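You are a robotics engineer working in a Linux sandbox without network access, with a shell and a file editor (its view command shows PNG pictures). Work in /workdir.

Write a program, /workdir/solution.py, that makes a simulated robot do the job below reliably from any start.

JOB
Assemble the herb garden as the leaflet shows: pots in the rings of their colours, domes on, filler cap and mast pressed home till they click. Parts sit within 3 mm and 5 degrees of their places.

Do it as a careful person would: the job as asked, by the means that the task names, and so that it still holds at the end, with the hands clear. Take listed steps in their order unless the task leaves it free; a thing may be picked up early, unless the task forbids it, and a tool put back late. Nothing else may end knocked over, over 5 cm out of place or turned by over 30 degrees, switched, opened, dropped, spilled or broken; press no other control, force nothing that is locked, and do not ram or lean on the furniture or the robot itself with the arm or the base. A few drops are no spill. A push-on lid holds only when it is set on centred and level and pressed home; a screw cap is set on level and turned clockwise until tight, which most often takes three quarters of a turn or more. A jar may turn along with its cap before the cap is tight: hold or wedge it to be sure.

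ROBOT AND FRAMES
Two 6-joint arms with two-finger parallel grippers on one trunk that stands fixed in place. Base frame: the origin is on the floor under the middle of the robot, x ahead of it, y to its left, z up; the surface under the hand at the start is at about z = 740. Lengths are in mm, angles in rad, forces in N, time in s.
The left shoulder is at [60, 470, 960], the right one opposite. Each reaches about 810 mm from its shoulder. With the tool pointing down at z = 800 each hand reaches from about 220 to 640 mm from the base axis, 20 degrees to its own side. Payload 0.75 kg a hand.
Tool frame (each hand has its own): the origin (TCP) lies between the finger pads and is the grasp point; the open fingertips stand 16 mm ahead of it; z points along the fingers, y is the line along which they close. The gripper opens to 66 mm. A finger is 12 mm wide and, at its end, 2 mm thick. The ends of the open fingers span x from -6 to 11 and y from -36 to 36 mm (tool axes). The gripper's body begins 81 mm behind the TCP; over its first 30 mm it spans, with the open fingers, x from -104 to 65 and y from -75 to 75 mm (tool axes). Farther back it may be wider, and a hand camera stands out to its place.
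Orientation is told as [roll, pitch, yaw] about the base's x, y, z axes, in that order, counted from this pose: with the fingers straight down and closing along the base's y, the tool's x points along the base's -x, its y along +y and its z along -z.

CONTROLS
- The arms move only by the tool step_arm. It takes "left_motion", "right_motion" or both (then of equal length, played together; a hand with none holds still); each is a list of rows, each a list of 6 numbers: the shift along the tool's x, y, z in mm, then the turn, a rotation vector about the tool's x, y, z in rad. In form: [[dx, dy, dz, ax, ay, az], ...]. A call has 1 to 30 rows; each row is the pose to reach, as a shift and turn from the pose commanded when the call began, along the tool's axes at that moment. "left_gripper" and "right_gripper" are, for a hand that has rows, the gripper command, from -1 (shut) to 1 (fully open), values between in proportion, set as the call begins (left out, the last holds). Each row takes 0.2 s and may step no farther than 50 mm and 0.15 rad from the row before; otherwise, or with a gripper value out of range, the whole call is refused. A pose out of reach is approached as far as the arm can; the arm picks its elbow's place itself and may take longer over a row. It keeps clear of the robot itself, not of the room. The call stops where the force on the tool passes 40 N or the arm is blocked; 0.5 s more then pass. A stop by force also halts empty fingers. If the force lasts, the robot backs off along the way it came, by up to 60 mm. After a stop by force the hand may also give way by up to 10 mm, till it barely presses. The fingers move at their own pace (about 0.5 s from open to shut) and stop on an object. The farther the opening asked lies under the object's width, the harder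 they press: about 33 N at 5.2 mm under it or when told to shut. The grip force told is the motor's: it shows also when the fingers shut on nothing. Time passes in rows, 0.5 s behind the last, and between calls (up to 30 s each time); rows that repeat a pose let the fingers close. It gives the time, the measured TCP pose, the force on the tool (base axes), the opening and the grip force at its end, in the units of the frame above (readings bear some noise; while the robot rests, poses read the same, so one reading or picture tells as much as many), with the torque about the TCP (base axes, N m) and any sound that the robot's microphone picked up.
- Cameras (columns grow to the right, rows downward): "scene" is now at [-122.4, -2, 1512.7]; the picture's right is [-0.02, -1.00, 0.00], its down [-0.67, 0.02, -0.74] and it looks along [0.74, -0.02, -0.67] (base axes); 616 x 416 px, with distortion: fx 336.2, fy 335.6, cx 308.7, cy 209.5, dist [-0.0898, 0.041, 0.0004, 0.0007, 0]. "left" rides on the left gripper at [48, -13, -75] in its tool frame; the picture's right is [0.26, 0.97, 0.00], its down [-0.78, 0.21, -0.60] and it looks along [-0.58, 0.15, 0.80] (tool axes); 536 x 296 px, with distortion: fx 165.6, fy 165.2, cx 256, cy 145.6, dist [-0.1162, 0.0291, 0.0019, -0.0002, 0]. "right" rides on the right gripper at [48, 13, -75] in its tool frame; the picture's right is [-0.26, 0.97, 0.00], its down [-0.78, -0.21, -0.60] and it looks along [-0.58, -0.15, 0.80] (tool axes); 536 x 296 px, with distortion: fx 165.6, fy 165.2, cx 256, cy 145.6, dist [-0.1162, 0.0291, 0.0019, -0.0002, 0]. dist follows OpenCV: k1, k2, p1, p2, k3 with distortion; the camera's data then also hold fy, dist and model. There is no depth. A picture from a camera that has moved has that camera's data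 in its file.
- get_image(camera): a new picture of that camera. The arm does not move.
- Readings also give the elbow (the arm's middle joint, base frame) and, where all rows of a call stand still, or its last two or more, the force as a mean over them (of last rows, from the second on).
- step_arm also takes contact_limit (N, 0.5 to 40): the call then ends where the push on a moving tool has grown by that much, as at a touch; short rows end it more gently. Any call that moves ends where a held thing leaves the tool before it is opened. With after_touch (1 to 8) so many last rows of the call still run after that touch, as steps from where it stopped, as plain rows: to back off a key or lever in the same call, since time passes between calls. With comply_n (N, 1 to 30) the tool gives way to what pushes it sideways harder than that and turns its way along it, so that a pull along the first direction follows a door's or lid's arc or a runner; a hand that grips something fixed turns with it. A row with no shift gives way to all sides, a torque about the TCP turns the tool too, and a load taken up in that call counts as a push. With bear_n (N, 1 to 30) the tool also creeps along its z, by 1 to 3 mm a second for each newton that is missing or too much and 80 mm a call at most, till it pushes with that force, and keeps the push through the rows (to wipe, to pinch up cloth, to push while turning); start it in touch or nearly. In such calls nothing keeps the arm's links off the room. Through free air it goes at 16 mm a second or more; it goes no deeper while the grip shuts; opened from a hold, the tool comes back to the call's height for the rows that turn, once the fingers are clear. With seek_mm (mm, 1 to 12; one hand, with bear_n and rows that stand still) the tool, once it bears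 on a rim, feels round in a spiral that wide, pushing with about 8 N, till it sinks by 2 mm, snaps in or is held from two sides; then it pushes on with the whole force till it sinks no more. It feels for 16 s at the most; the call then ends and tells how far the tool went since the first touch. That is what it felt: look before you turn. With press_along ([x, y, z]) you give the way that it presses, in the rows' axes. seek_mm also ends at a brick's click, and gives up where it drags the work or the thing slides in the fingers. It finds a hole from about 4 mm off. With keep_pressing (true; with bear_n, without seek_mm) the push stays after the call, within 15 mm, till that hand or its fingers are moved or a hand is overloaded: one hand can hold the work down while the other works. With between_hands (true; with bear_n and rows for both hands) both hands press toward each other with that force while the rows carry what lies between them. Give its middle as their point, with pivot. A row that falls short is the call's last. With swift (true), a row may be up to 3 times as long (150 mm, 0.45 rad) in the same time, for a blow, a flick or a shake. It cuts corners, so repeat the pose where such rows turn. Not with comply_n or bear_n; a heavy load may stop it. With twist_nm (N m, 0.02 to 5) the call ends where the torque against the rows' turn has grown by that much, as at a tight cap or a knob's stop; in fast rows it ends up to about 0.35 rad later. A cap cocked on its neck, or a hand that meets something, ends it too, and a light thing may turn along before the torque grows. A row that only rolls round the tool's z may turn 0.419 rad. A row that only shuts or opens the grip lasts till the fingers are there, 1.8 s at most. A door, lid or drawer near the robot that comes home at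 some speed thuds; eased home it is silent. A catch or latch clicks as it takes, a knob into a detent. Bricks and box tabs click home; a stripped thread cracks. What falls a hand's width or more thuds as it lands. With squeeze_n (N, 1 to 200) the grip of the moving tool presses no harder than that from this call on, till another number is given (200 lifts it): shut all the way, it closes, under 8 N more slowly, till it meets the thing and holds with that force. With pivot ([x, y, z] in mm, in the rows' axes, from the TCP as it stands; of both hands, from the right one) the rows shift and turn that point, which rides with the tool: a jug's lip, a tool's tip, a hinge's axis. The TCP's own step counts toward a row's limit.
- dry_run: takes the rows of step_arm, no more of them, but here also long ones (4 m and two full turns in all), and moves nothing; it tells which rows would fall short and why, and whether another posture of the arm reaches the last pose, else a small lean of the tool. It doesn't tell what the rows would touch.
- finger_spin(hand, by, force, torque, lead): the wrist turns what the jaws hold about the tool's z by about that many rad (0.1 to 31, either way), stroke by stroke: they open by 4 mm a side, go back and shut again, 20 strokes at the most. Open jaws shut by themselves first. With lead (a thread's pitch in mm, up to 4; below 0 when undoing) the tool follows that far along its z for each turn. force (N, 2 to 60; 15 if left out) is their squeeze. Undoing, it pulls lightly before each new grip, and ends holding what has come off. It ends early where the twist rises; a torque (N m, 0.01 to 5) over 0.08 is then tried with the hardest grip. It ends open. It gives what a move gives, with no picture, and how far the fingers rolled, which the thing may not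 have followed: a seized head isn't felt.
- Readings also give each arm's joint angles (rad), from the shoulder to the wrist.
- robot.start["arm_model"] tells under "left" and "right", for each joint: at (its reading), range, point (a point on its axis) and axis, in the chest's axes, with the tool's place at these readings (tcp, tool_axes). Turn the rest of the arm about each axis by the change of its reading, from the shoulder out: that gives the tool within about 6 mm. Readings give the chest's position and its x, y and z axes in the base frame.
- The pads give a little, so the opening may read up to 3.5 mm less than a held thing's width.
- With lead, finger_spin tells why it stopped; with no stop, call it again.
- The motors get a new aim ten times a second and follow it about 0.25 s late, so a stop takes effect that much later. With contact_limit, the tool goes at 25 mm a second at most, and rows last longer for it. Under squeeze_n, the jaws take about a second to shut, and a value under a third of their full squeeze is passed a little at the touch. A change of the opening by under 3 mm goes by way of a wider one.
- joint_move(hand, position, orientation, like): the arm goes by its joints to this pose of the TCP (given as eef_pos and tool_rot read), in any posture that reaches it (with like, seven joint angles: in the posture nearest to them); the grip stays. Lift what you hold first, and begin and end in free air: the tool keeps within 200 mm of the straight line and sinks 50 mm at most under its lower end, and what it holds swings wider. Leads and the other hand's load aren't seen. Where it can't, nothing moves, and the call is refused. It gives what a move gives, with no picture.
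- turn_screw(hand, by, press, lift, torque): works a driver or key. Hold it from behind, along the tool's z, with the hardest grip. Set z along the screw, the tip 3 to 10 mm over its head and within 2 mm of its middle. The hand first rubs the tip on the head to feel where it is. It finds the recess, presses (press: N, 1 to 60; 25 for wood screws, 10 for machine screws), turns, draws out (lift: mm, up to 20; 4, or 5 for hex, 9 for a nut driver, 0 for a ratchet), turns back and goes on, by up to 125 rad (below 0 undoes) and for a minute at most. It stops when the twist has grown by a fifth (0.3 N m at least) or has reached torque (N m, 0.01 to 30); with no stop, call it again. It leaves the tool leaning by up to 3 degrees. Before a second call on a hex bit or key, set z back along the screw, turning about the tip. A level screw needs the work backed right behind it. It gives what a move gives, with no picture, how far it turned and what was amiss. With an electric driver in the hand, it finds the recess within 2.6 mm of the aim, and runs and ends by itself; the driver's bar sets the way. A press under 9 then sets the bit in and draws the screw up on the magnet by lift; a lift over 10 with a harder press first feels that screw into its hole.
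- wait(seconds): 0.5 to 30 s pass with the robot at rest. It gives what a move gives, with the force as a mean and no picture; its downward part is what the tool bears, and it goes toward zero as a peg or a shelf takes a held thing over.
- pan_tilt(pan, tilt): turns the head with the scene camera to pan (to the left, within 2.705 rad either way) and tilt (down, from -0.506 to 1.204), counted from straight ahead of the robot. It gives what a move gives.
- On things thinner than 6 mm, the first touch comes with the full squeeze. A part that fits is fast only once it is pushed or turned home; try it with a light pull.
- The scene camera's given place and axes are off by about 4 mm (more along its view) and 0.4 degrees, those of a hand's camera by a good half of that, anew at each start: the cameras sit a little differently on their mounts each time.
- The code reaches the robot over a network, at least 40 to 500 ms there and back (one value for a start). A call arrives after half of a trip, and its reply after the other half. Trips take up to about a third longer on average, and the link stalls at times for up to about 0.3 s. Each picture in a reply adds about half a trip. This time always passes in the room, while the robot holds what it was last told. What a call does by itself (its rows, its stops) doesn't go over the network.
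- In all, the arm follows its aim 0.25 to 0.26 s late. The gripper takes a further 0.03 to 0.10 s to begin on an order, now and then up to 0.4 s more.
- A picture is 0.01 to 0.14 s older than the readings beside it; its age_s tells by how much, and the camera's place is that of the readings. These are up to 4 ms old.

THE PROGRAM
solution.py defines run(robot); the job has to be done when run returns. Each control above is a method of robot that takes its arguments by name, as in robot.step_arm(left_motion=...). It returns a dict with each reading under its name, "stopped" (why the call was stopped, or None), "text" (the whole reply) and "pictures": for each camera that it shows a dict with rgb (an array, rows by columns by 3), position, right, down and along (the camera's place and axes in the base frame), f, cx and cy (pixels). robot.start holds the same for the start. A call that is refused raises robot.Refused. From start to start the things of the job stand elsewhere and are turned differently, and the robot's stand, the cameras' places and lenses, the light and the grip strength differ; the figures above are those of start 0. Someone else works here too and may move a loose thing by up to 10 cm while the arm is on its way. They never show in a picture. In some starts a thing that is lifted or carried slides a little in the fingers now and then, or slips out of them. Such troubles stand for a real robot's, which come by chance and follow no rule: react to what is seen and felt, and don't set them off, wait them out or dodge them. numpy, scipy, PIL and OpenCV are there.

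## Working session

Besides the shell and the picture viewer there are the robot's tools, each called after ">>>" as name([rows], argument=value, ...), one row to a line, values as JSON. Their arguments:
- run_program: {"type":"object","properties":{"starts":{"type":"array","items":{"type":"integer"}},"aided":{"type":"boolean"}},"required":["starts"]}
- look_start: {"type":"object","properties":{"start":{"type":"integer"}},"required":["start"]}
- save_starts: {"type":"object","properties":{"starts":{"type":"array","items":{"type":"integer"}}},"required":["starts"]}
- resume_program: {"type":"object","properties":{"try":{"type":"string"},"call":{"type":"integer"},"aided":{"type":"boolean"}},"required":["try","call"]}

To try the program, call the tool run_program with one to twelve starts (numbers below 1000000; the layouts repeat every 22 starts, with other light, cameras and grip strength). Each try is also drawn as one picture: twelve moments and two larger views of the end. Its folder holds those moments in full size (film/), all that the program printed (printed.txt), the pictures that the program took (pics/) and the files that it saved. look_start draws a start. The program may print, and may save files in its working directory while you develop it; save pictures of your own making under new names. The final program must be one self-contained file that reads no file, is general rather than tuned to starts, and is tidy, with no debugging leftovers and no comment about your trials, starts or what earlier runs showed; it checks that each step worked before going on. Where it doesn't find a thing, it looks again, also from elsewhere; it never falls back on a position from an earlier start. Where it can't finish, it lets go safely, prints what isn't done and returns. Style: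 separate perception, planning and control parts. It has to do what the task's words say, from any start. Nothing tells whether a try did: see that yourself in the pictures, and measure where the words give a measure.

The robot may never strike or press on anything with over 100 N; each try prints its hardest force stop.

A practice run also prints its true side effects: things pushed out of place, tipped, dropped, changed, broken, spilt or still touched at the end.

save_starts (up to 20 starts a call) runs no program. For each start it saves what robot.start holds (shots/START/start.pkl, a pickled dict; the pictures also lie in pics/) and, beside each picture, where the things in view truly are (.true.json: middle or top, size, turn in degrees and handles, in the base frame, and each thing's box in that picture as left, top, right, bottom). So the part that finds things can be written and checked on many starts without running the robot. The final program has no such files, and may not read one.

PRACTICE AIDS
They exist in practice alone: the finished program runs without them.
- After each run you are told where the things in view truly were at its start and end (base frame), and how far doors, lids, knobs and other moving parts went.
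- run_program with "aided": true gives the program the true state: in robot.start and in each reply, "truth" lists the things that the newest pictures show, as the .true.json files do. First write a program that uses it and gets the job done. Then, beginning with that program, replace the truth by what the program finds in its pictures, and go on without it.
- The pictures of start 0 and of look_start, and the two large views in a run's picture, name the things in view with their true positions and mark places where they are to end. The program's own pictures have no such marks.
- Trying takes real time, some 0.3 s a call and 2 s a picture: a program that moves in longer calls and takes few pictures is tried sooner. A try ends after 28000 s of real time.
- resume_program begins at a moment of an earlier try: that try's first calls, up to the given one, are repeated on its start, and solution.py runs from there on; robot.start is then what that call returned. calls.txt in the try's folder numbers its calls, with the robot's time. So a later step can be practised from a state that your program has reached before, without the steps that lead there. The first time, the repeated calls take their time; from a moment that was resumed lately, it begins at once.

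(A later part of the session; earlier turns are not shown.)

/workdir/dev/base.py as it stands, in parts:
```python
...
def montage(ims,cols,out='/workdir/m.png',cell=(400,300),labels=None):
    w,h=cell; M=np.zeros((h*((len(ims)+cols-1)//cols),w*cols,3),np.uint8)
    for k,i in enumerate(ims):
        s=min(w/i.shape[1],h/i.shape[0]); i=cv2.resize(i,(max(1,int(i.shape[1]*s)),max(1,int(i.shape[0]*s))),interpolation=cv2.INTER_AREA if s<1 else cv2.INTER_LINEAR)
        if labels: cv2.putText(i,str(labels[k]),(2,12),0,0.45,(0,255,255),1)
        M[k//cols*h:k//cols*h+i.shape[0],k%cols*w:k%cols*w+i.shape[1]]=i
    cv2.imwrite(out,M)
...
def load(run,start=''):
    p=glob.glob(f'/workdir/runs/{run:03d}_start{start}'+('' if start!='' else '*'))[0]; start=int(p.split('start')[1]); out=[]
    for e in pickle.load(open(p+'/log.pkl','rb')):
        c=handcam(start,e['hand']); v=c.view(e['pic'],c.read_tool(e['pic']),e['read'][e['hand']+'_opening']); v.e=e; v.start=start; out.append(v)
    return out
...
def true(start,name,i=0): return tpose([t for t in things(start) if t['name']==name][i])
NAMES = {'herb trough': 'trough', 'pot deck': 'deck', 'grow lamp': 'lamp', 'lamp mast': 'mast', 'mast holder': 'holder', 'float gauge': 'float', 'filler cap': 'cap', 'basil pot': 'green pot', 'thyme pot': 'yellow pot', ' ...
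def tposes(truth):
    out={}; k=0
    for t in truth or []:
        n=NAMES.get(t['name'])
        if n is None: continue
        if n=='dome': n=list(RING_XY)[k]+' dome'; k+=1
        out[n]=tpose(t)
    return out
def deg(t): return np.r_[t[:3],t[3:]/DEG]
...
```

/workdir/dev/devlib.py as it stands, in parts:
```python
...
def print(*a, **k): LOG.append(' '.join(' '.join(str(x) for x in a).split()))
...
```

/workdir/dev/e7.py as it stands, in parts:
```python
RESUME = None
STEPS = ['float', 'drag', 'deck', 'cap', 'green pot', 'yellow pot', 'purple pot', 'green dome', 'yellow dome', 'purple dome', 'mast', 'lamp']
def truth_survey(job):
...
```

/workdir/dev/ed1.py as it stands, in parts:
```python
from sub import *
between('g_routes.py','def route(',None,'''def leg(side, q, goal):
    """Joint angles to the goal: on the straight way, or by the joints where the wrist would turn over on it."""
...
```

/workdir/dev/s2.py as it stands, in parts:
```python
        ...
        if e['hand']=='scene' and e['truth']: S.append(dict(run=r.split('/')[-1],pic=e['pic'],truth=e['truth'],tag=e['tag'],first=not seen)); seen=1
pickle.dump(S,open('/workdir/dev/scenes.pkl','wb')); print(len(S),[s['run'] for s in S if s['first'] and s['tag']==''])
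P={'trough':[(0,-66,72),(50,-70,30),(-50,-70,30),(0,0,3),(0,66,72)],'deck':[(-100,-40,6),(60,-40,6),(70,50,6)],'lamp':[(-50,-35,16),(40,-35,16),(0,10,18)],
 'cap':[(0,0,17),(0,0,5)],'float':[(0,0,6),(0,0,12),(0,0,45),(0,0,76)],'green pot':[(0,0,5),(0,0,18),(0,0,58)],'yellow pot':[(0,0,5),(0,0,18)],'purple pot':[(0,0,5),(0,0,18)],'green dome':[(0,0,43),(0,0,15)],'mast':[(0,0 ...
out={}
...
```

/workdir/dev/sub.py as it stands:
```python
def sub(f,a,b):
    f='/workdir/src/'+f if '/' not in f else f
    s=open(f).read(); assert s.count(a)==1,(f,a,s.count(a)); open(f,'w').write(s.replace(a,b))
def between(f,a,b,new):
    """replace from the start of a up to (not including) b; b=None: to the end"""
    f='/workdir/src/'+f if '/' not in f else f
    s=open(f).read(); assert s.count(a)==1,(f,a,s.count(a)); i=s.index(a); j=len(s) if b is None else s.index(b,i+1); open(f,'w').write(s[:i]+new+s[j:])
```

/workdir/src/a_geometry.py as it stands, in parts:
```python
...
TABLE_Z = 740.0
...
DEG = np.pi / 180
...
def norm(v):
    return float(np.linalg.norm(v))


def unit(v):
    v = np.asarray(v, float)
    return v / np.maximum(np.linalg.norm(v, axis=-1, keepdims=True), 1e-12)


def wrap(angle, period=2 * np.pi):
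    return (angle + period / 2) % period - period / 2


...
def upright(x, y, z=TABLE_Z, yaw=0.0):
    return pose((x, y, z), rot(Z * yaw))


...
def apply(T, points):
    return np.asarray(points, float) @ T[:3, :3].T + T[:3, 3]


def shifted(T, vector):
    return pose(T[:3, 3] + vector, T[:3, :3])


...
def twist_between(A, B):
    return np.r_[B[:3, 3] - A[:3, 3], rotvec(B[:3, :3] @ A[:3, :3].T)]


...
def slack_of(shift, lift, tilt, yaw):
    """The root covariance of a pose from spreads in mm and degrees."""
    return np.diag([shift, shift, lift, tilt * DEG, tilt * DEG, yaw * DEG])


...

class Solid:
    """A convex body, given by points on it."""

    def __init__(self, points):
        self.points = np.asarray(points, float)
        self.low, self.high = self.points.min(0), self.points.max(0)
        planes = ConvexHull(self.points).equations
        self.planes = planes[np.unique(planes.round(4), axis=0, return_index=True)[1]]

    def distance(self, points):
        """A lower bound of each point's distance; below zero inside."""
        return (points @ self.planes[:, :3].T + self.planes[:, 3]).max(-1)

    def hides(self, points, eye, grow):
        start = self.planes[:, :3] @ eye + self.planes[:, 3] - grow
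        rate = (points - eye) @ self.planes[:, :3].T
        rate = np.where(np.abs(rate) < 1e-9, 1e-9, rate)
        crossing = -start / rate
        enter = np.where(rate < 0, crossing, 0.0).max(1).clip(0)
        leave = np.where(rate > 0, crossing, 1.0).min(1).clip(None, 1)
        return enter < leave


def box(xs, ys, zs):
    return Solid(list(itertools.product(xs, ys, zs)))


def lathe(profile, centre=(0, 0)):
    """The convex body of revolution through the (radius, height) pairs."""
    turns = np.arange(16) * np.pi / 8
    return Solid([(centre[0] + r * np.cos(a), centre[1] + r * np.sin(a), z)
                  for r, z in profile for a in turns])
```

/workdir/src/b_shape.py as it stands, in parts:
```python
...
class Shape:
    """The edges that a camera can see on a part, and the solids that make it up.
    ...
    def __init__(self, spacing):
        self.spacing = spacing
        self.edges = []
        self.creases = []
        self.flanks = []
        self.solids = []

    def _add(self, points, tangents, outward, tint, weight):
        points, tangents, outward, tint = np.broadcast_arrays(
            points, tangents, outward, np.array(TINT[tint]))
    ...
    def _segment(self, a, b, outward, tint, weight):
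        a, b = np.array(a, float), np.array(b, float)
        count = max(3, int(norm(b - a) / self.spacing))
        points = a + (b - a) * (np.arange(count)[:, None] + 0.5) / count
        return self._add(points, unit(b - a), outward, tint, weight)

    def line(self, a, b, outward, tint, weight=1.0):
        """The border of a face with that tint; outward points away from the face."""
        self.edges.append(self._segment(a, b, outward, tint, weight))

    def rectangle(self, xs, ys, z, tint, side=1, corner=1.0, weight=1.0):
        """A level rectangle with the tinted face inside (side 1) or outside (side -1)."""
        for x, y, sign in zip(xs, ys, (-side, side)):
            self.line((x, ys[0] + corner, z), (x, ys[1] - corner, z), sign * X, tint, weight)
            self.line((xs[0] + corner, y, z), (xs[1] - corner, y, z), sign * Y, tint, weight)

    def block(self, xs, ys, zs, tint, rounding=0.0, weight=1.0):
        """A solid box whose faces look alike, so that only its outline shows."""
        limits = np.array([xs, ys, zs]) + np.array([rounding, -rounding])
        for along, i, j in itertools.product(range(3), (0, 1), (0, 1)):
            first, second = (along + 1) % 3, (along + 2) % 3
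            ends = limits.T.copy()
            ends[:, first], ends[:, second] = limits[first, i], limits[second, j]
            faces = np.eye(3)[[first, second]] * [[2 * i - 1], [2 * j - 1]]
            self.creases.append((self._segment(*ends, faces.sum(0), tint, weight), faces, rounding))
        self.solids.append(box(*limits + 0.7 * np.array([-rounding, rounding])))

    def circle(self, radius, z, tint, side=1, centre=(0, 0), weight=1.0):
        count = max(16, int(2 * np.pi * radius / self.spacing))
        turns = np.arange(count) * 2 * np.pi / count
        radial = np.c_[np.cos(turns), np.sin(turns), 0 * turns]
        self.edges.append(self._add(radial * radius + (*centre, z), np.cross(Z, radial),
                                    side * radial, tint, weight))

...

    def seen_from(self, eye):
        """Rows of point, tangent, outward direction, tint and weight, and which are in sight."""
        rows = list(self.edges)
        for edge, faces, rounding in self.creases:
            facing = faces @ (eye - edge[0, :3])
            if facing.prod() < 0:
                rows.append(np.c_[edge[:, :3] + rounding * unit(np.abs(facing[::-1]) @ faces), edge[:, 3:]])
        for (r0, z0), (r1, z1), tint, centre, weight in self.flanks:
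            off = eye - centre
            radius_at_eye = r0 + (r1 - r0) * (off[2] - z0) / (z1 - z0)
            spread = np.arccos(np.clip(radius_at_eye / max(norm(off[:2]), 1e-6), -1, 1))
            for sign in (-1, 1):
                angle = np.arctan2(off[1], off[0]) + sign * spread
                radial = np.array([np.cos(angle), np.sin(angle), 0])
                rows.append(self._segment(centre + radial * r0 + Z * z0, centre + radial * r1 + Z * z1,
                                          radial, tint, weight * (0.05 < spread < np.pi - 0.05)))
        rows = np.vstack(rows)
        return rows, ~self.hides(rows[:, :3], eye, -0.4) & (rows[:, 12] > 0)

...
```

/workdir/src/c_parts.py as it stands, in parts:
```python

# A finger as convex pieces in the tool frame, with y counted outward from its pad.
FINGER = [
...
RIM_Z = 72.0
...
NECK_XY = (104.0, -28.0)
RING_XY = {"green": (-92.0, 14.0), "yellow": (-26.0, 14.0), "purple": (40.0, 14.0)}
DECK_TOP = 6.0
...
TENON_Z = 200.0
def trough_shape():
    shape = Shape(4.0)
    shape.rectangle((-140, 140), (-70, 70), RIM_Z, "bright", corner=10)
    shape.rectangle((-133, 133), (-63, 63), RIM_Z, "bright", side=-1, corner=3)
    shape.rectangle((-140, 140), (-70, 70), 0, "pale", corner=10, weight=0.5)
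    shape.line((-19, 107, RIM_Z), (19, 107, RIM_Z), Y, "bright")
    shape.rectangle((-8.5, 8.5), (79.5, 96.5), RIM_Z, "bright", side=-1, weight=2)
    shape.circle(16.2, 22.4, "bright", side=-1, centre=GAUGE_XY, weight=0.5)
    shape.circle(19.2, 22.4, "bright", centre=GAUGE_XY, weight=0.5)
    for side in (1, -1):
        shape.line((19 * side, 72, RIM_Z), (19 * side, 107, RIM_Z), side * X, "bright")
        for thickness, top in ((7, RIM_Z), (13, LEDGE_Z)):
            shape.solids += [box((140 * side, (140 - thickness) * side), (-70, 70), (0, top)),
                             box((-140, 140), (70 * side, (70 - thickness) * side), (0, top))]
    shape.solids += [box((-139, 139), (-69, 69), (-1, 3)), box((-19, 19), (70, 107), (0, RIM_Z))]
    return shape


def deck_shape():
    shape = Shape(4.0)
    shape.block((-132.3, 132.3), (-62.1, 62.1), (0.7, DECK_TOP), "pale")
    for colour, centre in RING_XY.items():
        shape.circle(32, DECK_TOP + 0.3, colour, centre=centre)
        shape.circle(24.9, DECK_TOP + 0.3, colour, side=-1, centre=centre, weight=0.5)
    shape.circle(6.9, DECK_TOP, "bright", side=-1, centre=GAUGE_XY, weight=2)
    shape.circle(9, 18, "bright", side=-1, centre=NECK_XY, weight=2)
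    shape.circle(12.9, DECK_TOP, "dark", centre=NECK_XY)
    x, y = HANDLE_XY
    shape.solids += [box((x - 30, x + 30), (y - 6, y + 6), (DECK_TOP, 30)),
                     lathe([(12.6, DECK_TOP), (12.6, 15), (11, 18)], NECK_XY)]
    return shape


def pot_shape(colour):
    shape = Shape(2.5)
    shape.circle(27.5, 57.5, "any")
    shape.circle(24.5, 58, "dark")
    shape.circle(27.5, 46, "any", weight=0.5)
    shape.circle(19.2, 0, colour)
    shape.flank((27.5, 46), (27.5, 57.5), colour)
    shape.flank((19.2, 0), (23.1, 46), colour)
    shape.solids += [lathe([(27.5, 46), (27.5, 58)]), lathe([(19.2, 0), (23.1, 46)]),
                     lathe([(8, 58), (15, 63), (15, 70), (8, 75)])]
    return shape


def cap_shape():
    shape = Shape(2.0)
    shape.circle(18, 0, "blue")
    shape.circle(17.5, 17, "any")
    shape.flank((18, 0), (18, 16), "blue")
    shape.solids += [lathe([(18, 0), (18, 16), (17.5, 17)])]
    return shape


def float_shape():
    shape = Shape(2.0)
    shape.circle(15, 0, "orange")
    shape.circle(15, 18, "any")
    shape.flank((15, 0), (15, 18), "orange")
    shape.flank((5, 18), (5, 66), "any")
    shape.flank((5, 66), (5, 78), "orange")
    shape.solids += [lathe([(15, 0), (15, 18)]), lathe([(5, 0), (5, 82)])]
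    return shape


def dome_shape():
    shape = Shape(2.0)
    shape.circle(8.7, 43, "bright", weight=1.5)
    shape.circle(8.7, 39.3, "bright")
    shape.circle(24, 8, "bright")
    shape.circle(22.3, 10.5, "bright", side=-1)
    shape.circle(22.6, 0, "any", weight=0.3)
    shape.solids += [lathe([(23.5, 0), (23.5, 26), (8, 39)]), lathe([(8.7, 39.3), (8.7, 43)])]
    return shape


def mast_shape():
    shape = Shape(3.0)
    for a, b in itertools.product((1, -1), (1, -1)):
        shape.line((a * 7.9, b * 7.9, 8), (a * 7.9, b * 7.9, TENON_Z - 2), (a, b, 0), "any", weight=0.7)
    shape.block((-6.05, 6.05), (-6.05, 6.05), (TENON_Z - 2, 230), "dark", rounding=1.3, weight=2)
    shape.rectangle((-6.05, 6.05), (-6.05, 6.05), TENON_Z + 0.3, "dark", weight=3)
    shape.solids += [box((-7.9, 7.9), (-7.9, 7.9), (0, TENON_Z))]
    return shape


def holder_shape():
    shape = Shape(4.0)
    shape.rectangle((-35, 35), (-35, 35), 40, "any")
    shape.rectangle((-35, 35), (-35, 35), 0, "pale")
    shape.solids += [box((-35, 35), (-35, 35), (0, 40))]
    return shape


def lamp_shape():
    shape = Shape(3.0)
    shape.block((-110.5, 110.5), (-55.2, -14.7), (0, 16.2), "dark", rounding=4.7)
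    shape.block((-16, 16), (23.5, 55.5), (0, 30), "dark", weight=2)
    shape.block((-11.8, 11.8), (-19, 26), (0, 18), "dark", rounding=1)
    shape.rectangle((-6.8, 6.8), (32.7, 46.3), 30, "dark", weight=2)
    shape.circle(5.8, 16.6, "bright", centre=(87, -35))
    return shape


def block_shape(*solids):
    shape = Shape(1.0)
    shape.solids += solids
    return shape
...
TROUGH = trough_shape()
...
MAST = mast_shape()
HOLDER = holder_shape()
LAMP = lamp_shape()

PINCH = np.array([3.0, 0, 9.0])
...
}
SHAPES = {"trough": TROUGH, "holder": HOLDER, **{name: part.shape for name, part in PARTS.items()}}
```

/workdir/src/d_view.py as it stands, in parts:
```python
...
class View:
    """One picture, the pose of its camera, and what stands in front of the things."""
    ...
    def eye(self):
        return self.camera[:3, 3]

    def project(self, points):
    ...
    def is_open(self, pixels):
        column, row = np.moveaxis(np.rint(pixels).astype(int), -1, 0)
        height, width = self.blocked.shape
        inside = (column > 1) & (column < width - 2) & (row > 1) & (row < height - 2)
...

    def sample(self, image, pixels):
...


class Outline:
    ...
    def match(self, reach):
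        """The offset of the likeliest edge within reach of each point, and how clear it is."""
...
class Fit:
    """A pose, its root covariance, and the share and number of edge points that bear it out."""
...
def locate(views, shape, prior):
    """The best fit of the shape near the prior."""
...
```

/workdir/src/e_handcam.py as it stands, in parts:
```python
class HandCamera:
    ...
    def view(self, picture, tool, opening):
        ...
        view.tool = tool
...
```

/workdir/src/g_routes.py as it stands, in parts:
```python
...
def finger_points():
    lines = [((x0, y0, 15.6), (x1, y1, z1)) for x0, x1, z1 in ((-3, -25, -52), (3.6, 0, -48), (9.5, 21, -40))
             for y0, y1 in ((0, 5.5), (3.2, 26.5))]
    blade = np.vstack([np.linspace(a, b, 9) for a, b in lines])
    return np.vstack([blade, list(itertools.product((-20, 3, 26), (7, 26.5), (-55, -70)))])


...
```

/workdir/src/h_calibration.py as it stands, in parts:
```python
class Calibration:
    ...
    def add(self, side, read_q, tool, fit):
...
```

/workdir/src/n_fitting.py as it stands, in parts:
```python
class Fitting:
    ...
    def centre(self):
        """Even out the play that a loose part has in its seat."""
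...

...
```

```bash
cd /workdir/dev; cat > ed2.py <<'EOF'
from sub import *
# ---- shapes: ridged blocks, marks
sub('b_shape.py','''        self.solids = []

''','''        self.solids = []
        self.marks = []

''')
between('b_shape.py','    def block(','    def circle(','''    def block(self, xs, ys, zs, tint, rounding=0.0, weight=1.0, ridged=False):
        """A solid box. Unless it is ridged, its faces look alike and only its outline shows."""
        limits = np.array([xs, ys, zs]) + np.array([rounding, -rounding])
        for along, i, j in itertools.product(range(3), (0, 1), (0, 1)):
            first, second = (along + 1) % 3, (along + 2) % 3
            ends = limits.T.copy()
            ends[:, first], ends[:, second] = limits[first, i], limits[second, j]
            faces = np.eye(3)[[first, second]] * [[2 * i - 1], [2 * j - 1]]
            self.creases.append((self._segment(*ends, faces.sum(0), tint, weight), faces, rounding, ridged))
        self.solids.append(box(*limits + 0.7 * np.array([-rounding, rounding])))

''')
sub('b_shape.py','''        for edge, faces, rounding in self.creases:
            facing = faces @ (eye - edge[0, :3])
            if facing.prod() < 0:
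''','''        for edge, faces, rounding, ridged in self.creases:
            facing = unit(faces @ (eye - edge[0, :3]))
            if facing.prod() < 0 or (ridged and facing.min() > 0.3):
''')
sub('b_shape.py','''    def seen_from(''','''    def mark(self, colour, weight, *points):
        """Points at which a picture shows that colour; with a weight below zero, where it does not."""
        self.marks.append((colour, weight, np.vstack(points).astype(float)))

    def seen_from(''')
sub('b_shape.py','''# A finger as convex''','''def lattice(xs, ys, zs):
    return np.array(list(itertools.product(xs, ys, zs)), float)


def hoop(radius, z, centre=(0, 0)):
    return [(centre[0] + radius * np.cos(a), centre[1] + radius * np.sin(a), z) for a in np.arange(10) * np.pi / 5]


# A finger as convex''')
sub('a_geometry.py','''    return Solid(list(itertools.product(xs, ys, zs)))''','''    return Solid(lattice(xs, ys, zs))''')
s=open('/workdir/src/b_shape.py').read(); i=s.index('def lattice('); j=s.index('# A finger as convex'); blk=s[i:j]; open('/workdir/src/b_shape.py','w').write(s[:i]+s[j:])
sub('a_geometry.py','class Solid:',blk+'class Solid:')
sub('g_routes.py','list(itertools.product((-20, 3, 26), (7, 26.5), (-55, -70)))','lattice((-20, 3, 26), (7, 26.5), (-55, -70))')
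sub('c_parts.py','''    shape.solids += [box((-139, 139), (-69, 69), (-1, 3)), box((-19, 19), (70, 107), (0, RIM_Z))]
''','''    shape.solids += [box((-139, 139), (-69, 69), (-1, 3)), box((-19, 19), (70, 107), (0, RIM_Z))]
    along = np.linspace(-130, 130, 7)
    shape.mark("pale", 2, lattice(along, (-60, -20, 20, 60), (RIM_Z,)), lattice(along, (-66,), (12,)))
    shape.mark("table", 1, lattice(along, (-86,), (0,)), lattice((-156, 156), (-20, 20, 60), (RIM_Z,)))
    shape.mark("table", 0.3, lattice((-120, -80, -45, 45, 80, 120), (84,), (RIM_Z,)))
''')
sub('c_parts.py','''                     lathe([(12.6, DECK_TOP), (12.6, 15), (11, 18)], NECK_XY)]
''','''                     lathe([(12.6, DECK_TOP), (12.6, 15), (11, 18)], NECK_XY)]
    along = np.linspace(-122, 122, 7)
    shape.mark("pale", 2, lattice(along, (-54, -30, 55), (DECK_TOP,)), lattice((84, 122), (0, 30), (DECK_TOP,)))
    shape.mark("table", 1, lattice(along, (-76, 76), (0,)), lattice((-146, 146), (-45, 0, 45), (0,)))
    shape.mark("pale", -1, *(hoop(14, DECK_TOP, centre) for centre in RING_XY.values()))
''')
sub('c_parts.py','''                     lathe([(8, 58), (15, 63), (15, 70), (8, 75)])]
''','''                     lathe([(8, 58), (15, 63), (15, 70), (8, 75)])]
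    shape.mark(colour, 2, hoop(12, 4))
    shape.mark(colour, 1, hoop(25, 50))
    shape.mark(colour, -2, hoop(62, 30))
''')
sub('c_parts.py','''    shape.solids += [lathe([(18, 0), (18, 16), (17.5, 17)])]
''','''    shape.solids += [lathe([(18, 0), (18, 16), (17.5, 17)])]
    shape.mark("blue", 1, hoop(12, 4), hoop(12, 14))
    shape.mark("blue", -1, hoop(36, 9))
''')
sub('c_parts.py','''    shape.solids += [lathe([(15, 0), (15, 18)]), lathe([(5, 0), (5, 82)])]
''','''    shape.solids += [lathe([(15, 0), (15, 18)]), lathe([(5, 0), (5, 82)])]
    shape.mark("orange", 2, hoop(9, 5))
    shape.mark("pale", 1, lattice((0,), (0,), (36, 44, 52)))
    shape.mark("orange", 1, (0, 0, 74))
    shape.mark("orange", -2, hoop(34, 9))
''')
sub('c_parts.py','''    shape.solids += [lathe([(23.5, 0), (23.5, 26), (8, 39)]), lathe([(8.7, 39.3), (8.7, 43)])]
''','''    shape.solids += [lathe([(23.5, 0), (23.5, 26), (8, 39)]), lathe([(8.7, 39.3), (8.7, 43)])]
    shape.mark("glint", 1, hoop(3, 42))
    shape.mark("glint", 1, hoop(23, 9))
    shape.mark("table", 1, hoop(46, 20))
    shape.mark("glint", -1, hoop(46, 20))
''')
between('c_parts.py','def mast_shape(','def lamp_shape(','''def mast_shape():
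    shape = Shape(3.0)
    shape.block((-7.9, 7.9), (-7.9, 7.9), (0, TENON_Z), "any", weight=0.7, ridged=True)
    shape.block((-6.05, 6.05), (-6.05, 6.05), (TENON_Z - 2, 230), "dark", rounding=1.3, weight=2)
    shape.rectangle((-6.05, 6.05), (-6.05, 6.05), TENON_Z + 0.1, "dark", weight=3)
    return shape


def holder_shape():
    shape = Shape(4.0)
    shape.block((-35, 35), (-35, 35), (0, 40), "pale")
    shape.mark("wood", 1, lattice((-27, 0, 27), (-27, 0, 27), (6, 34)))
    shape.mark("wood", -1, hoop(72, 20))
    return shape


def leaflet_shape():
    shape = Shape(8.0)
    foot, top = np.array([210.0, 0, 0]), np.array([210.0, 168, 250])
    shape.line(foot * (-1, 1, 1), foot, -Y, "pale")
    for mirror in ((1, 1, 1), (-1, 1, 1)):
        shape.line(foot * mirror, top * mirror, X * mirror, "bright")
    shape.solids += [Solid([corner * (side, 1, 1) for corner in (foot, top, top * (1, 1, 0)) for side in (1, -1)])]
    along = np.linspace(-198, 198, 9)
    shape.mark("pale", 2, lattice(along, (7,), (10,)), lattice(along, (40,), (60,)), lattice(along, (120,), (180,)))
    shape.mark("table", 1, lattice(along, (-18,), (0,)), lattice((-232, 232), (0, 30, 60, 90), (0,)))
    return shape


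''')
sub('c_parts.py','''    shape.circle(5.8, 16.6, "bright", centre=(87, -35))
''','''    shape.circle(5.8, 16.6, "bright", centre=(87, -35))
    along = np.linspace(-102, 102, 8)
    shape.mark("black", 2, lattice(along, (-47, -25), (10,)))
    shape.mark("black", 1, lattice((-7, 7), (5, 30, 48), (16,)))
    shape.mark("black", -2, lattice(along, (-76,), (8,)), lattice((-90, -50, 50, 90), (15, 50), (8,)),
               lattice((-128, 128), (-35,), (8,)))
''')
sub('c_parts.py','''HOLDER = holder_shape()
''','''HOLDER = holder_shape()
LEAFLET = leaflet_shape()
''')
sub('c_parts.py','''SHAPES = {"trough": TROUGH, "holder": HOLDER, ''','''SHAPES = {"trough": TROUGH, "leaflet": LEAFLET, "holder": HOLDER, ''')
EOF
python ed2.py
cat > ../src/e_survey.py <<'EOF'


# Colours as log(red / green), log(blue / green) and log brightness, counted from the table's; and their spreads.
COLOURS = {
    "table": ((0.02, 0.0, 0.1), (0.07, 0.07, 0.45)),
    "pale": ((0.24, 0.09, 0.45), (0.06, 0.09, 0.25)),
    "wood": ((0.36, -0.1, 0.3), (0.06, 0.09, 0.25)),
    "black": ((0.17, 0.15, -0.95), (0.12, 0.12, 0.4)),
    "green": ((-0.43, -0.42, -0.7), (0.16, 0.2, 0.4)),
    "yellow": ((0.39, -0.97, -0.2), (0.12, 0.25, 0.4)),
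    "purple": ((0.54, 0.71, -0.6), (0.18, 0.22, 0.4)),
    "blue": ((-0.35, 0.62, -0.15), (0.2, 0.2, 0.4)),
    "orange": ((0.56, -0.38, 0.1), (0.12, 0.14, 0.3)),
}


class Overview:
    """Searches the whole table in one view, by the colours of the things' marks and then by their edges."""

    CELL = 3
    BORDER = 90
    XS = np.arange(200, 880, 2 * CELL)
    YS = np.arange(-620, 621, 2 * CELL)

    def __init__(self, view):
        self.view = view
        log = np.log(view.rgb + 12)
        pixels = view.project(lattice(self.XS[15:-15:3], self.YS[25:-25:3], (TABLE_Z,)))
        table = view.sample(log, pixels[view.is_open(pixels)][None])[0]
        log -= np.median(table[table[:, 1] - table[:, 0] >= np.median(table[:, 1] - table[:, 0])], axis=0)
        features = np.dstack([log[..., 0] - log[..., 1], log[..., 2] - log[..., 1], log.mean(2)])
        likeness = {name: np.exp(-0.5 * (((features - middle) / spread) ** 2).sum(2))
                    for name, (middle, spread) in COLOURS.items()}
        self.maps = {name: value / (sum(likeness.values()) + 0.02) for name, value in likeness.items()}
        width = int(30 * view.focal[0] / (1.4 * (view.eye[2] - TABLE_Z))) | 1
        self.maps["glint"] = (cv2.morphologyEx(log[..., 0], cv2.MORPH_TOPHAT, np.ones((width, width))) / 0.3).clip(0, 1)
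        self.unknown = view.blocked.astype(np.uint8)
        self.plans = {}

    def cover(self, shape, T):
        """Take a thing's pixels out of the search."""
        self.view.screens.append((shape, T))
        for solid in shape.solids:
            corners = np.rint(self.view.project(apply(T, solid.points))).astype(np.int32)
            cv2.fillConvexPoly(self.unknown, cv2.convexHull(corners), 1)
        self.plans.clear()

    def plan(self, colour, z):
        """How well the picture shows the colour over each cell of the level plane at height z."""
        if (colour, z) not in self.plans:
            xs, ys = (axis[0] + self.CELL * np.arange(-self.BORDER, 2 * len(axis) + self.BORDER)
                      for axis in (self.XS, self.YS))
            pixels = self.view.project(np.dstack([*np.meshgrid(xs, ys, indexing="ij"), np.full((len(xs), len(ys)), z)]))
            known = np.where(self.unknown, 0.15, self.maps[colour]).astype(np.float32)
            self.plans[colour, z] = np.where(self.view.is_open(pixels), self.view.sample(known, pixels), 0.15)
        return self.plans[colour, z]

    def scores(self, shape, rest):
        """How well the marks fit, up to 1, when the shape rests like that at each place on the table."""
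        total = 0.0
        for colour, weight, points in shape.marks:
            for x, y, z in apply(rest, points):
                i, j = self.BORDER + round(x / self.CELL), self.BORDER + round(y / self.CELL)
                plan = self.plan(colour, 2 * round(z / 2))
                total = total + weight / len(points) * plan[i:i + 2 * len(self.XS):2, j:j + 2 * len(self.YS):2]
        return total / sum(max(weight, 0) for _, weight, _ in shape.marks)

    def find(self, shape, yaws):
        """The best pose of the shape with its score and its fit."""
        rests = [upright(0, 0, TABLE_Z, yaw * DEG) for yaw in yaws]
        scores = np.array([self.scores(shape, rest) for rest in rests])
        found = []
        for _ in range(3):
            k, i, j = np.unravel_index(scores.argmax(), scores.shape)
            guess = shifted(rests[k], (self.XS[i], self.YS[j], 0))
            fit = locate([self.view], shape, Fit(guess, slack_of(4, 0.1, 0.1, 3)))
            found.append((scores[k, i, j], fit))
            scores[:, max(i - 5, 0):i + 6, max(j - 5, 0):j + 7] = -1
        return sorted(found, key=lambda pair: -pair[0] - pair[1].support)
EOF
cat > s3.py <<'EOF'
from base import *
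import time
S=pickle.load(open('scenes.pkl','rb')); done=set(); ims=[];lab=[]
YAWS={'trough':range(-140,-39,5),'leaflet':range(-120,-59,5),'deck':range(0,360,6),'lamp':range(0,360,6),'holder':range(0,90,15)}
for s in S:
    k=s['run'][4:]
    if not(s['first'] and s['tag']=='') or k in done: continue
    done.add(k); t0=time.time(); v=View(s['pic']); W=tposes(s['truth']); O=Overview(v); line=k; items=[]
    W['holder']=W['mast']; d=np.zeros(3)
    for n in ['trough','deck','green pot','yellow pot','purple pot','float','cap','holder','lamp','leaflet','green dome','yellow dome','purple dome']:
        F=O.find(SHAPES[n],YAWS.get(n,(0,))); sc,f=F[0]; O.cover(SHAPES[n],f.T); items.append((SHAPES[n],f.T))
        if n=='holder': O.cover(MAST,shifted(f.T,8*Z))
        e=np.zeros(6)
        if n in W:
            T=min((W[m] for m in W if 'dome' in m),key=lambda T:norm(T-f.T)) if 'dome' in n else W[n]
            e=deg(twist_between(T,f.T))
            if n=='trough': d=e[:3].copy()
            if n=='holder': e[5]=wrap(e[5],90)
        line+='\n  %-11s %.2f %.2f | next %.2f %.2f | err %.1f yaw %.1f'%(n,sc,f.support,F[1][0],F[1][1].support,norm((e[:3]-d)[:2]),e[5] if n in YAWS else 0)
    print(line,time.time()-t0)
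EOF
python s3.py > s3.txt; for n in trough deck "green pot" "yellow pot" "purple pot" float cap holder lamp leaflet "green dome" "purple dome"; do grep "^  $n" s3.txt | awk -v n="$n" '{k=NF; a=a" "$(k-10)"/"$(k-9); b=b" "$(k-6)"/"$(k-5); e=e" "$(k-2)"("$k")"} END{print n; print " best",a; print " next",b; print " err",e}' ; done 2>&1 | head -60; grep "purple dome" s3.txt | head -3
```

```text
trough
 best 
 next 
 err 
deck
 best 
 next 
 err 
green pot
 best 
 next 
 err 
yellow pot
 best 
 next 
 err 
purple pot
 best 
 next 
 err 
float
 best 
 next 
 err 
cap
 best 
 next 
 err 
holder
 best 
 next 
 err 
lamp
 best 
 next 
 err 
leaflet
 best 
 next 
 err 
green dome
 best 
 next 
 err 
purple dome
 best 
 next 
 err Traceback (most recent call last):
  File "/workdir/dev/ed2.py", line 33, in <module>
    sub('b_shape.py','''# A finger as convex''','''def lattice(xs, ys, zs):
    ~~~^^^^^^^^^^^^^^^^^^^^^^^^^^^^^^^^^^^^^^^^^^^^^^^^^^^^^^^^^^^^^^^^^^^^
        return np.array(list(itertools.product(xs, ys, zs)), float)
        ^^^^^^^^^^^^^^^^^^^^^^^^^^^^^^^^^^^^^^^^^^^^^^^^^^^^^^^^^^^
    ...<5 lines>...
    
    
    # A finger as convex''')
    ^^^^^^^^^^^^^^^^^^^^^^^^
  File "/workdir/dev/sub.py", line 3, in sub
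    s=open(f).read(); assert s.count(a)==1,(f,a,s.count(a)); open(f,'w').write(s.replace(a,b))
                             ^^^^^^^^^^^^^
AssertionError: ('/workdir/src/b_shape.py', '# A finger as convex', 0)
Traceback (most recent call last):
  File "/workdir/dev/s3.py", line 8, in <module>
    done.add(k); t0=time.time(); v=View(s['pic']); W=tposes(s['truth']); O=Overview(v); line=k; items=[]
                                                                           ~~~~~~~~^^^
  File "/workdir/src/e_survey.py", line 28, in __init__
    pixels = view.project(lattice(self.XS[15:-15:3], self.YS[25:-25:3], (TABLE_Z,)))
                          ^^^^^^^
NameError: name 'lattice' is not defined
```

```bash
cd /workdir/dev; python - <<'EOF'
s=open('ed2.py').read()
i=s.index("sub('a_geometry.py','''    return Solid(list(")
rest=s[i:]
a=rest.index("s=open('/workdir/src/b_shape.py')"); b=rest.index("sub('a_geometry.py','class Solid:'")
rest=rest[:a]+'''blk="""def lattice(xs, ys, zs):
    return np.array(list(itertools.product(xs, ys, zs)), float)


def hoop(radius, z, centre=(0, 0)):
    return [(centre[0] + radius * np.cos(a), centre[1] + radius * np.sin(a), z) for a in np.arange(10) * np.pi / 5]


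"""
'''+rest[b:]
open('ed2b.py','w').write('from sub import *\n'+rest)
EOF
python ed2b.py
cat > s3sum.py <<'EOF'
import re,collections
D=collections.OrderedDict()
for l in open('s3.txt'):
    m=re.match(r'  (.{11}) (\S+) (\S+) \| next (\S+) (\S+) \| err (\S+) yaw (\S+)',l)
    if m: D.setdefault(m[1],[]).append(m.groups()[1:])
for n,r in D.items():
    print(n); print('  best',' '.join(a[0][-2:]+'/'+a[1][-2:] for a in r)); print('  next',' '.join(a[2][-2:]+'/'+a[3][-2:] for a in r)); print('  err ',' '.join('%2.0f/%2.0f'%(float(a[4]),float(a[5])) for a in r))
EOF
python s3.py > s3.txt; python s3sum.py; grep "purple dome" s3.txt | head -3; grep start s3.txt | xargs
```

```text
trough     
  best 89/85 92/85 95/84 77/84 95/80 85/78 81/73 91/84 88/87 93/80 87/85 87/79 91/81 75/67 92/78 86/81 74/87
  next 76/49 79/26 77/48 69/24 79/42 73/50 71/45 75/29 75/53 76/25 77/25 74/44 76/50 67/42 79/27 71/28 66/27
  err   0/ 1  0/ 0  0/-0  0/-0  0/ 0  0/ 1  0/-0  0/ 0  0/ 0  0/-0  0/-0  0/ 0  0/ 0  0/-0  0/ 1  0/-0  0/ 0
deck       
  best 96/94 95/95 95/91 96/85 92/90 88/90 94/89 92/90 96/92 95/92 93/92 91/93 95/87 95/87 93/85 95/92 95/93
  next 72/37 74/37 73/34 73/34 71/37 70/39 74/33 74/37 75/35 71/36 72/35 75/32 72/30 74/36 75/34 74/32 73/32
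  err   2/ 0  3/-1  5/-1  5/ 0  2/-0  1/-0  7/-0  2/ 1  4/ 0  4/-0  1/-0  3/-0  4/ 0  4/ 0  4/ 0  4/-0  1/ 1
green pot  
  best 87/86 87/59 90/68 85/74 89/83 86/83 90/74 86/85 87/96 86/76 88/82 92/72 85/61 89/84 89/89 87/78 90/78
  next 54/13 51/35 60/21 56/46 55/15 50/13 59/47 56/50 52/15 46/43 55/24 62/20 59/16 59/29 58/17 59/12 55/22
  err   4/ 0  2/ 0  1/ 0  4/ 0  2/ 0  4/ 0  2/ 0  5/ 0  4/ 0  5/ 0  4/ 0  3/ 0  4/ 0  6/ 0  6/ 0  1/ 0  5/ 0
yellow pot 
  best 82/80 84/70 78/78 78/68 81/81 76/87 80/74 77/92 78/86 80/73 80/79 82/69 81/70 82/78 69/80 80/74 81/81
  next 15/83 24/19 15/62 21/31 20/34 15/60 31/27 23/42 15/96 15/93 15/53 24/22 33/20 35/37 20/26 32/27 32/22
  err   3/ 0  2/ 0  0/ 0  3/ 0  2/ 0  4/ 0  1/ 0  5/ 0  2/ 0  4/ 0  2/ 0  2/ 0  2/ 0  4/ 0  4/ 0  1/ 0  2/ 0
purple pot 
  best 83/85 81/80 81/72 81/85 81/80 80/83 78/93 77/93 83/84 77/93 83/77 80/87 77/82 80/93 80/79 77/82 80/68
  next 32/38 31/16 26/14 15/71 15/32 17/33 28/29 20/17 24/52 21/29 23/35 28/24 21/18 21/19 28/28 15/46 24/41
  err   3/ 0  2/ 0  1/ 0  4/ 0  1/ 0  3/ 0  1/ 0  5/ 0  5/ 0  6/ 0  2/ 0  2/ 0  4/ 0  6/ 0  7/ 0  2/ 0  4/ 0
float      
  best 77/94 77/87 85/85 77/86 69/93 72/89 83/96 73/83 80/91 74/90 78/92 83/88 79/91 81/93 64/75 79/86 75/78
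  next 27/21 26/44 24/51 31/39 29/36 37/57 27/30 30/16 31/57 30/25 29/35 44/32 40/33 34/37 24/35 24/50 38/24
  err   2/ 0  2/ 0  1/ 0  4/ 0  2/ 0  6/ 0  0/ 0  1/ 0  2/ 0  4/ 0  2/ 0  2/ 0  4/ 0  4/ 0  6/ 0  1/ 0  3/ 0
cap        
  best 65/37 97/97 96/95 93/97 97/98 95/99 92/92 96/95 94/97 94/00 97/91 95/91 95/92 93/86 91/86 97/89 97/97
  next 12/30 14/31 15/17 15/16 12/12 12/29 15/33 15/36 15/22 15/18 11/17 15/25 15/34 12/22 11/39 14/19 15/11
  err  17/ 0  3/ 0  1/ 0  4/ 0  2/ 0  5/ 0  2/ 0  4/ 0  3/ 0  3/ 0  2/ 0  3/ 0  4/ 0  4/ 0  3/ 0  2/ 0  3/ 0
holder     
  best 56/99 66/79 54/65 75/88 33/51 40/43 68/78 72/79 69/55 46/95 68/54 60/87 76/95 76/78 69/77 73/42 67/41
  next 32/27 40/34 35/48 50/37 26/29 46/32 50/24 36/33 46/26 30/23 44/23 39/17 51/26 46/33 56/26 51/47 45/29
  err   4/ 2  2/ 2  2/-8  2/-1  7/-20 19/-16  1/-1  4/ 0 21/ 5  2/-2 12/ 5  4/ 3  3/-1  5/ 1  3/-6 12/ 3 16/23
lamp       
  best 93/98 94/94 95/94 92/95 94/95 74/68 93/94 92/95 93/94 93/97 93/96 92/87 93/94 92/94 93/93 93/96 92/96
  next 60/34 65/52 61/32 61/55 61/46 55/34 61/44 60/53 61/41 61/47 61/31 60/45 60/28 59/34 62/33 62/48 63/31
  err   0/ 1  4/ 0  4/-0  4/-0  1/-0  3/ 0  6/-1  3/ 0  6/-0  2/ 0  1/-1  4/-0  2/ 0  3/ 0  4/ 0  4/ 0  2/ 0
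leaflet    
  best 80/70 86/72 90/72 73/91 88/68 77/75 77/65 85/78 80/68 86/93 85/72 88/71 84/88 72/34 93/00 82/73 75/72
  next 76/39 82/44 80/41 75/26 82/41 75/23 73/53 81/39 74/42 82/49 79/40 79/41 75/88 73/18 82/43 75/42 72/37
  err  10/ 0  7/ 0  9/ 0 12/ 0  3/ 0  8/ 0  3/ 0  7/ 0  7/ 0  8/ 0  9/ 0  4/ 0  9/ 0  7/ 0  9/ 0  8/ 0  6/ 0
green dome 
  best 86/98 87/97 87/95 91/98 83/96 90/96 87/99 83/99 86/00 88/95 87/96 79/96 88/93 87/94 81/91 86/95 81/99
  next 85/94 86/97 85/97 79/98 82/96 68/24 85/96 80/98 87/97 83/96 84/96 79/92 81/97 86/93 81/88 83/97 82/96
  err   4/ 0  3/ 0  2/ 0  4/ 0  0/ 0  4/ 0  3/ 0  6/ 0  3/ 0  3/ 0  4/ 0  4/ 0  6/ 0  5/ 0  4/ 0  1/ 0  3/ 0
yellow dome
  best 85/94 86/97 85/97 79/98 82/96 68/24 85/96 80/98 87/97 83/96 84/96 79/92 81/97 86/93 81/88 83/97 82/96
  next 74/96 80/95 82/92 70/07 78/97 64/23 80/94 80/93 84/93 80/94 85/94 77/89 80/94 78/99 79/89 85/93 77/98
  err   4/ 0  4/ 0  1/ 0  4/ 0  1/ 0 538/ 0  4/ 0  5/ 0  3/ 0  3/ 0  4/ 0  4/ 0  4/ 0  6/ 0  4/ 0  2/ 0  3/ 0
purple dome
  best 74/96 80/95 82/92 65/99 76/97 63/24 80/94 80/93 84/93 80/94 85/94 77/89 80/94 78/99 79/89 85/93 77/98
  next 52/19 52/33 62/37 70/07 49/41 64/23 50/43 54/49 51/52 59/30 56/45 60/36 58/30 52/55 49/42 60/26 59/22
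  err   4/ 0  3/ 0  2/ 0  4/ 0  2/ 0 671/ 0  3/ 0  4/ 0  3/ 0  4/ 0  4/ 0  4/ 0  4/ 0  4/ 0  5/ 0  2/ 0  3/ 0
  purple dome 0.74 0.96 | next 0.52 0.19 | err 4.4 yaw 0.0 10.555129766464233
  purple dome 0.80 0.95 | next 0.52 0.33 | err 3.1 yaw 0.0 10.355741024017334
  purple dome 0.82 0.92 | next 0.62 0.37 | err 1.5 yaw 0.0 10.062979936599731
start10 start13 start5 start1 start14 start15 start2 start21 start7 start11 start12 start17 start3 start4 start6 start8 start9
```

```bash
cd /workdir/dev; cat > s4.py <<'EOF'
from base import *
S=pickle.load(open('scenes.pkl','rb')); ims=[]
for k in ('019_start15','013_start10','019_start1'):
    s=[s for s in S if s['run']==k][0]; v=View(s['pic']); O=Overview(v)
    c=v.project(np.array([[800,-100,840.],[330,-560,740]])); lo=c.min(0).astype(int); hi=c.max(0).astype(int); sl=np.s_[lo[1]:hi[1],lo[0]:hi[0]]
    for im in (v.rgb[...,::-1],255*np.dstack([O.maps['glint'],O.maps['glint'],O.maps['glint']]),255*np.dstack([O.maps['pale'],O.maps['table'],O.maps['wood']])):
        ims.append(cv2.resize(im[sl].astype(np.uint8),None,fx=4,fy=4,interpolation=cv2.INTER_NEAREST))
montage(ims,3,cell=(600,450))
EOF
python s4.py
```

```text
(no output)
```

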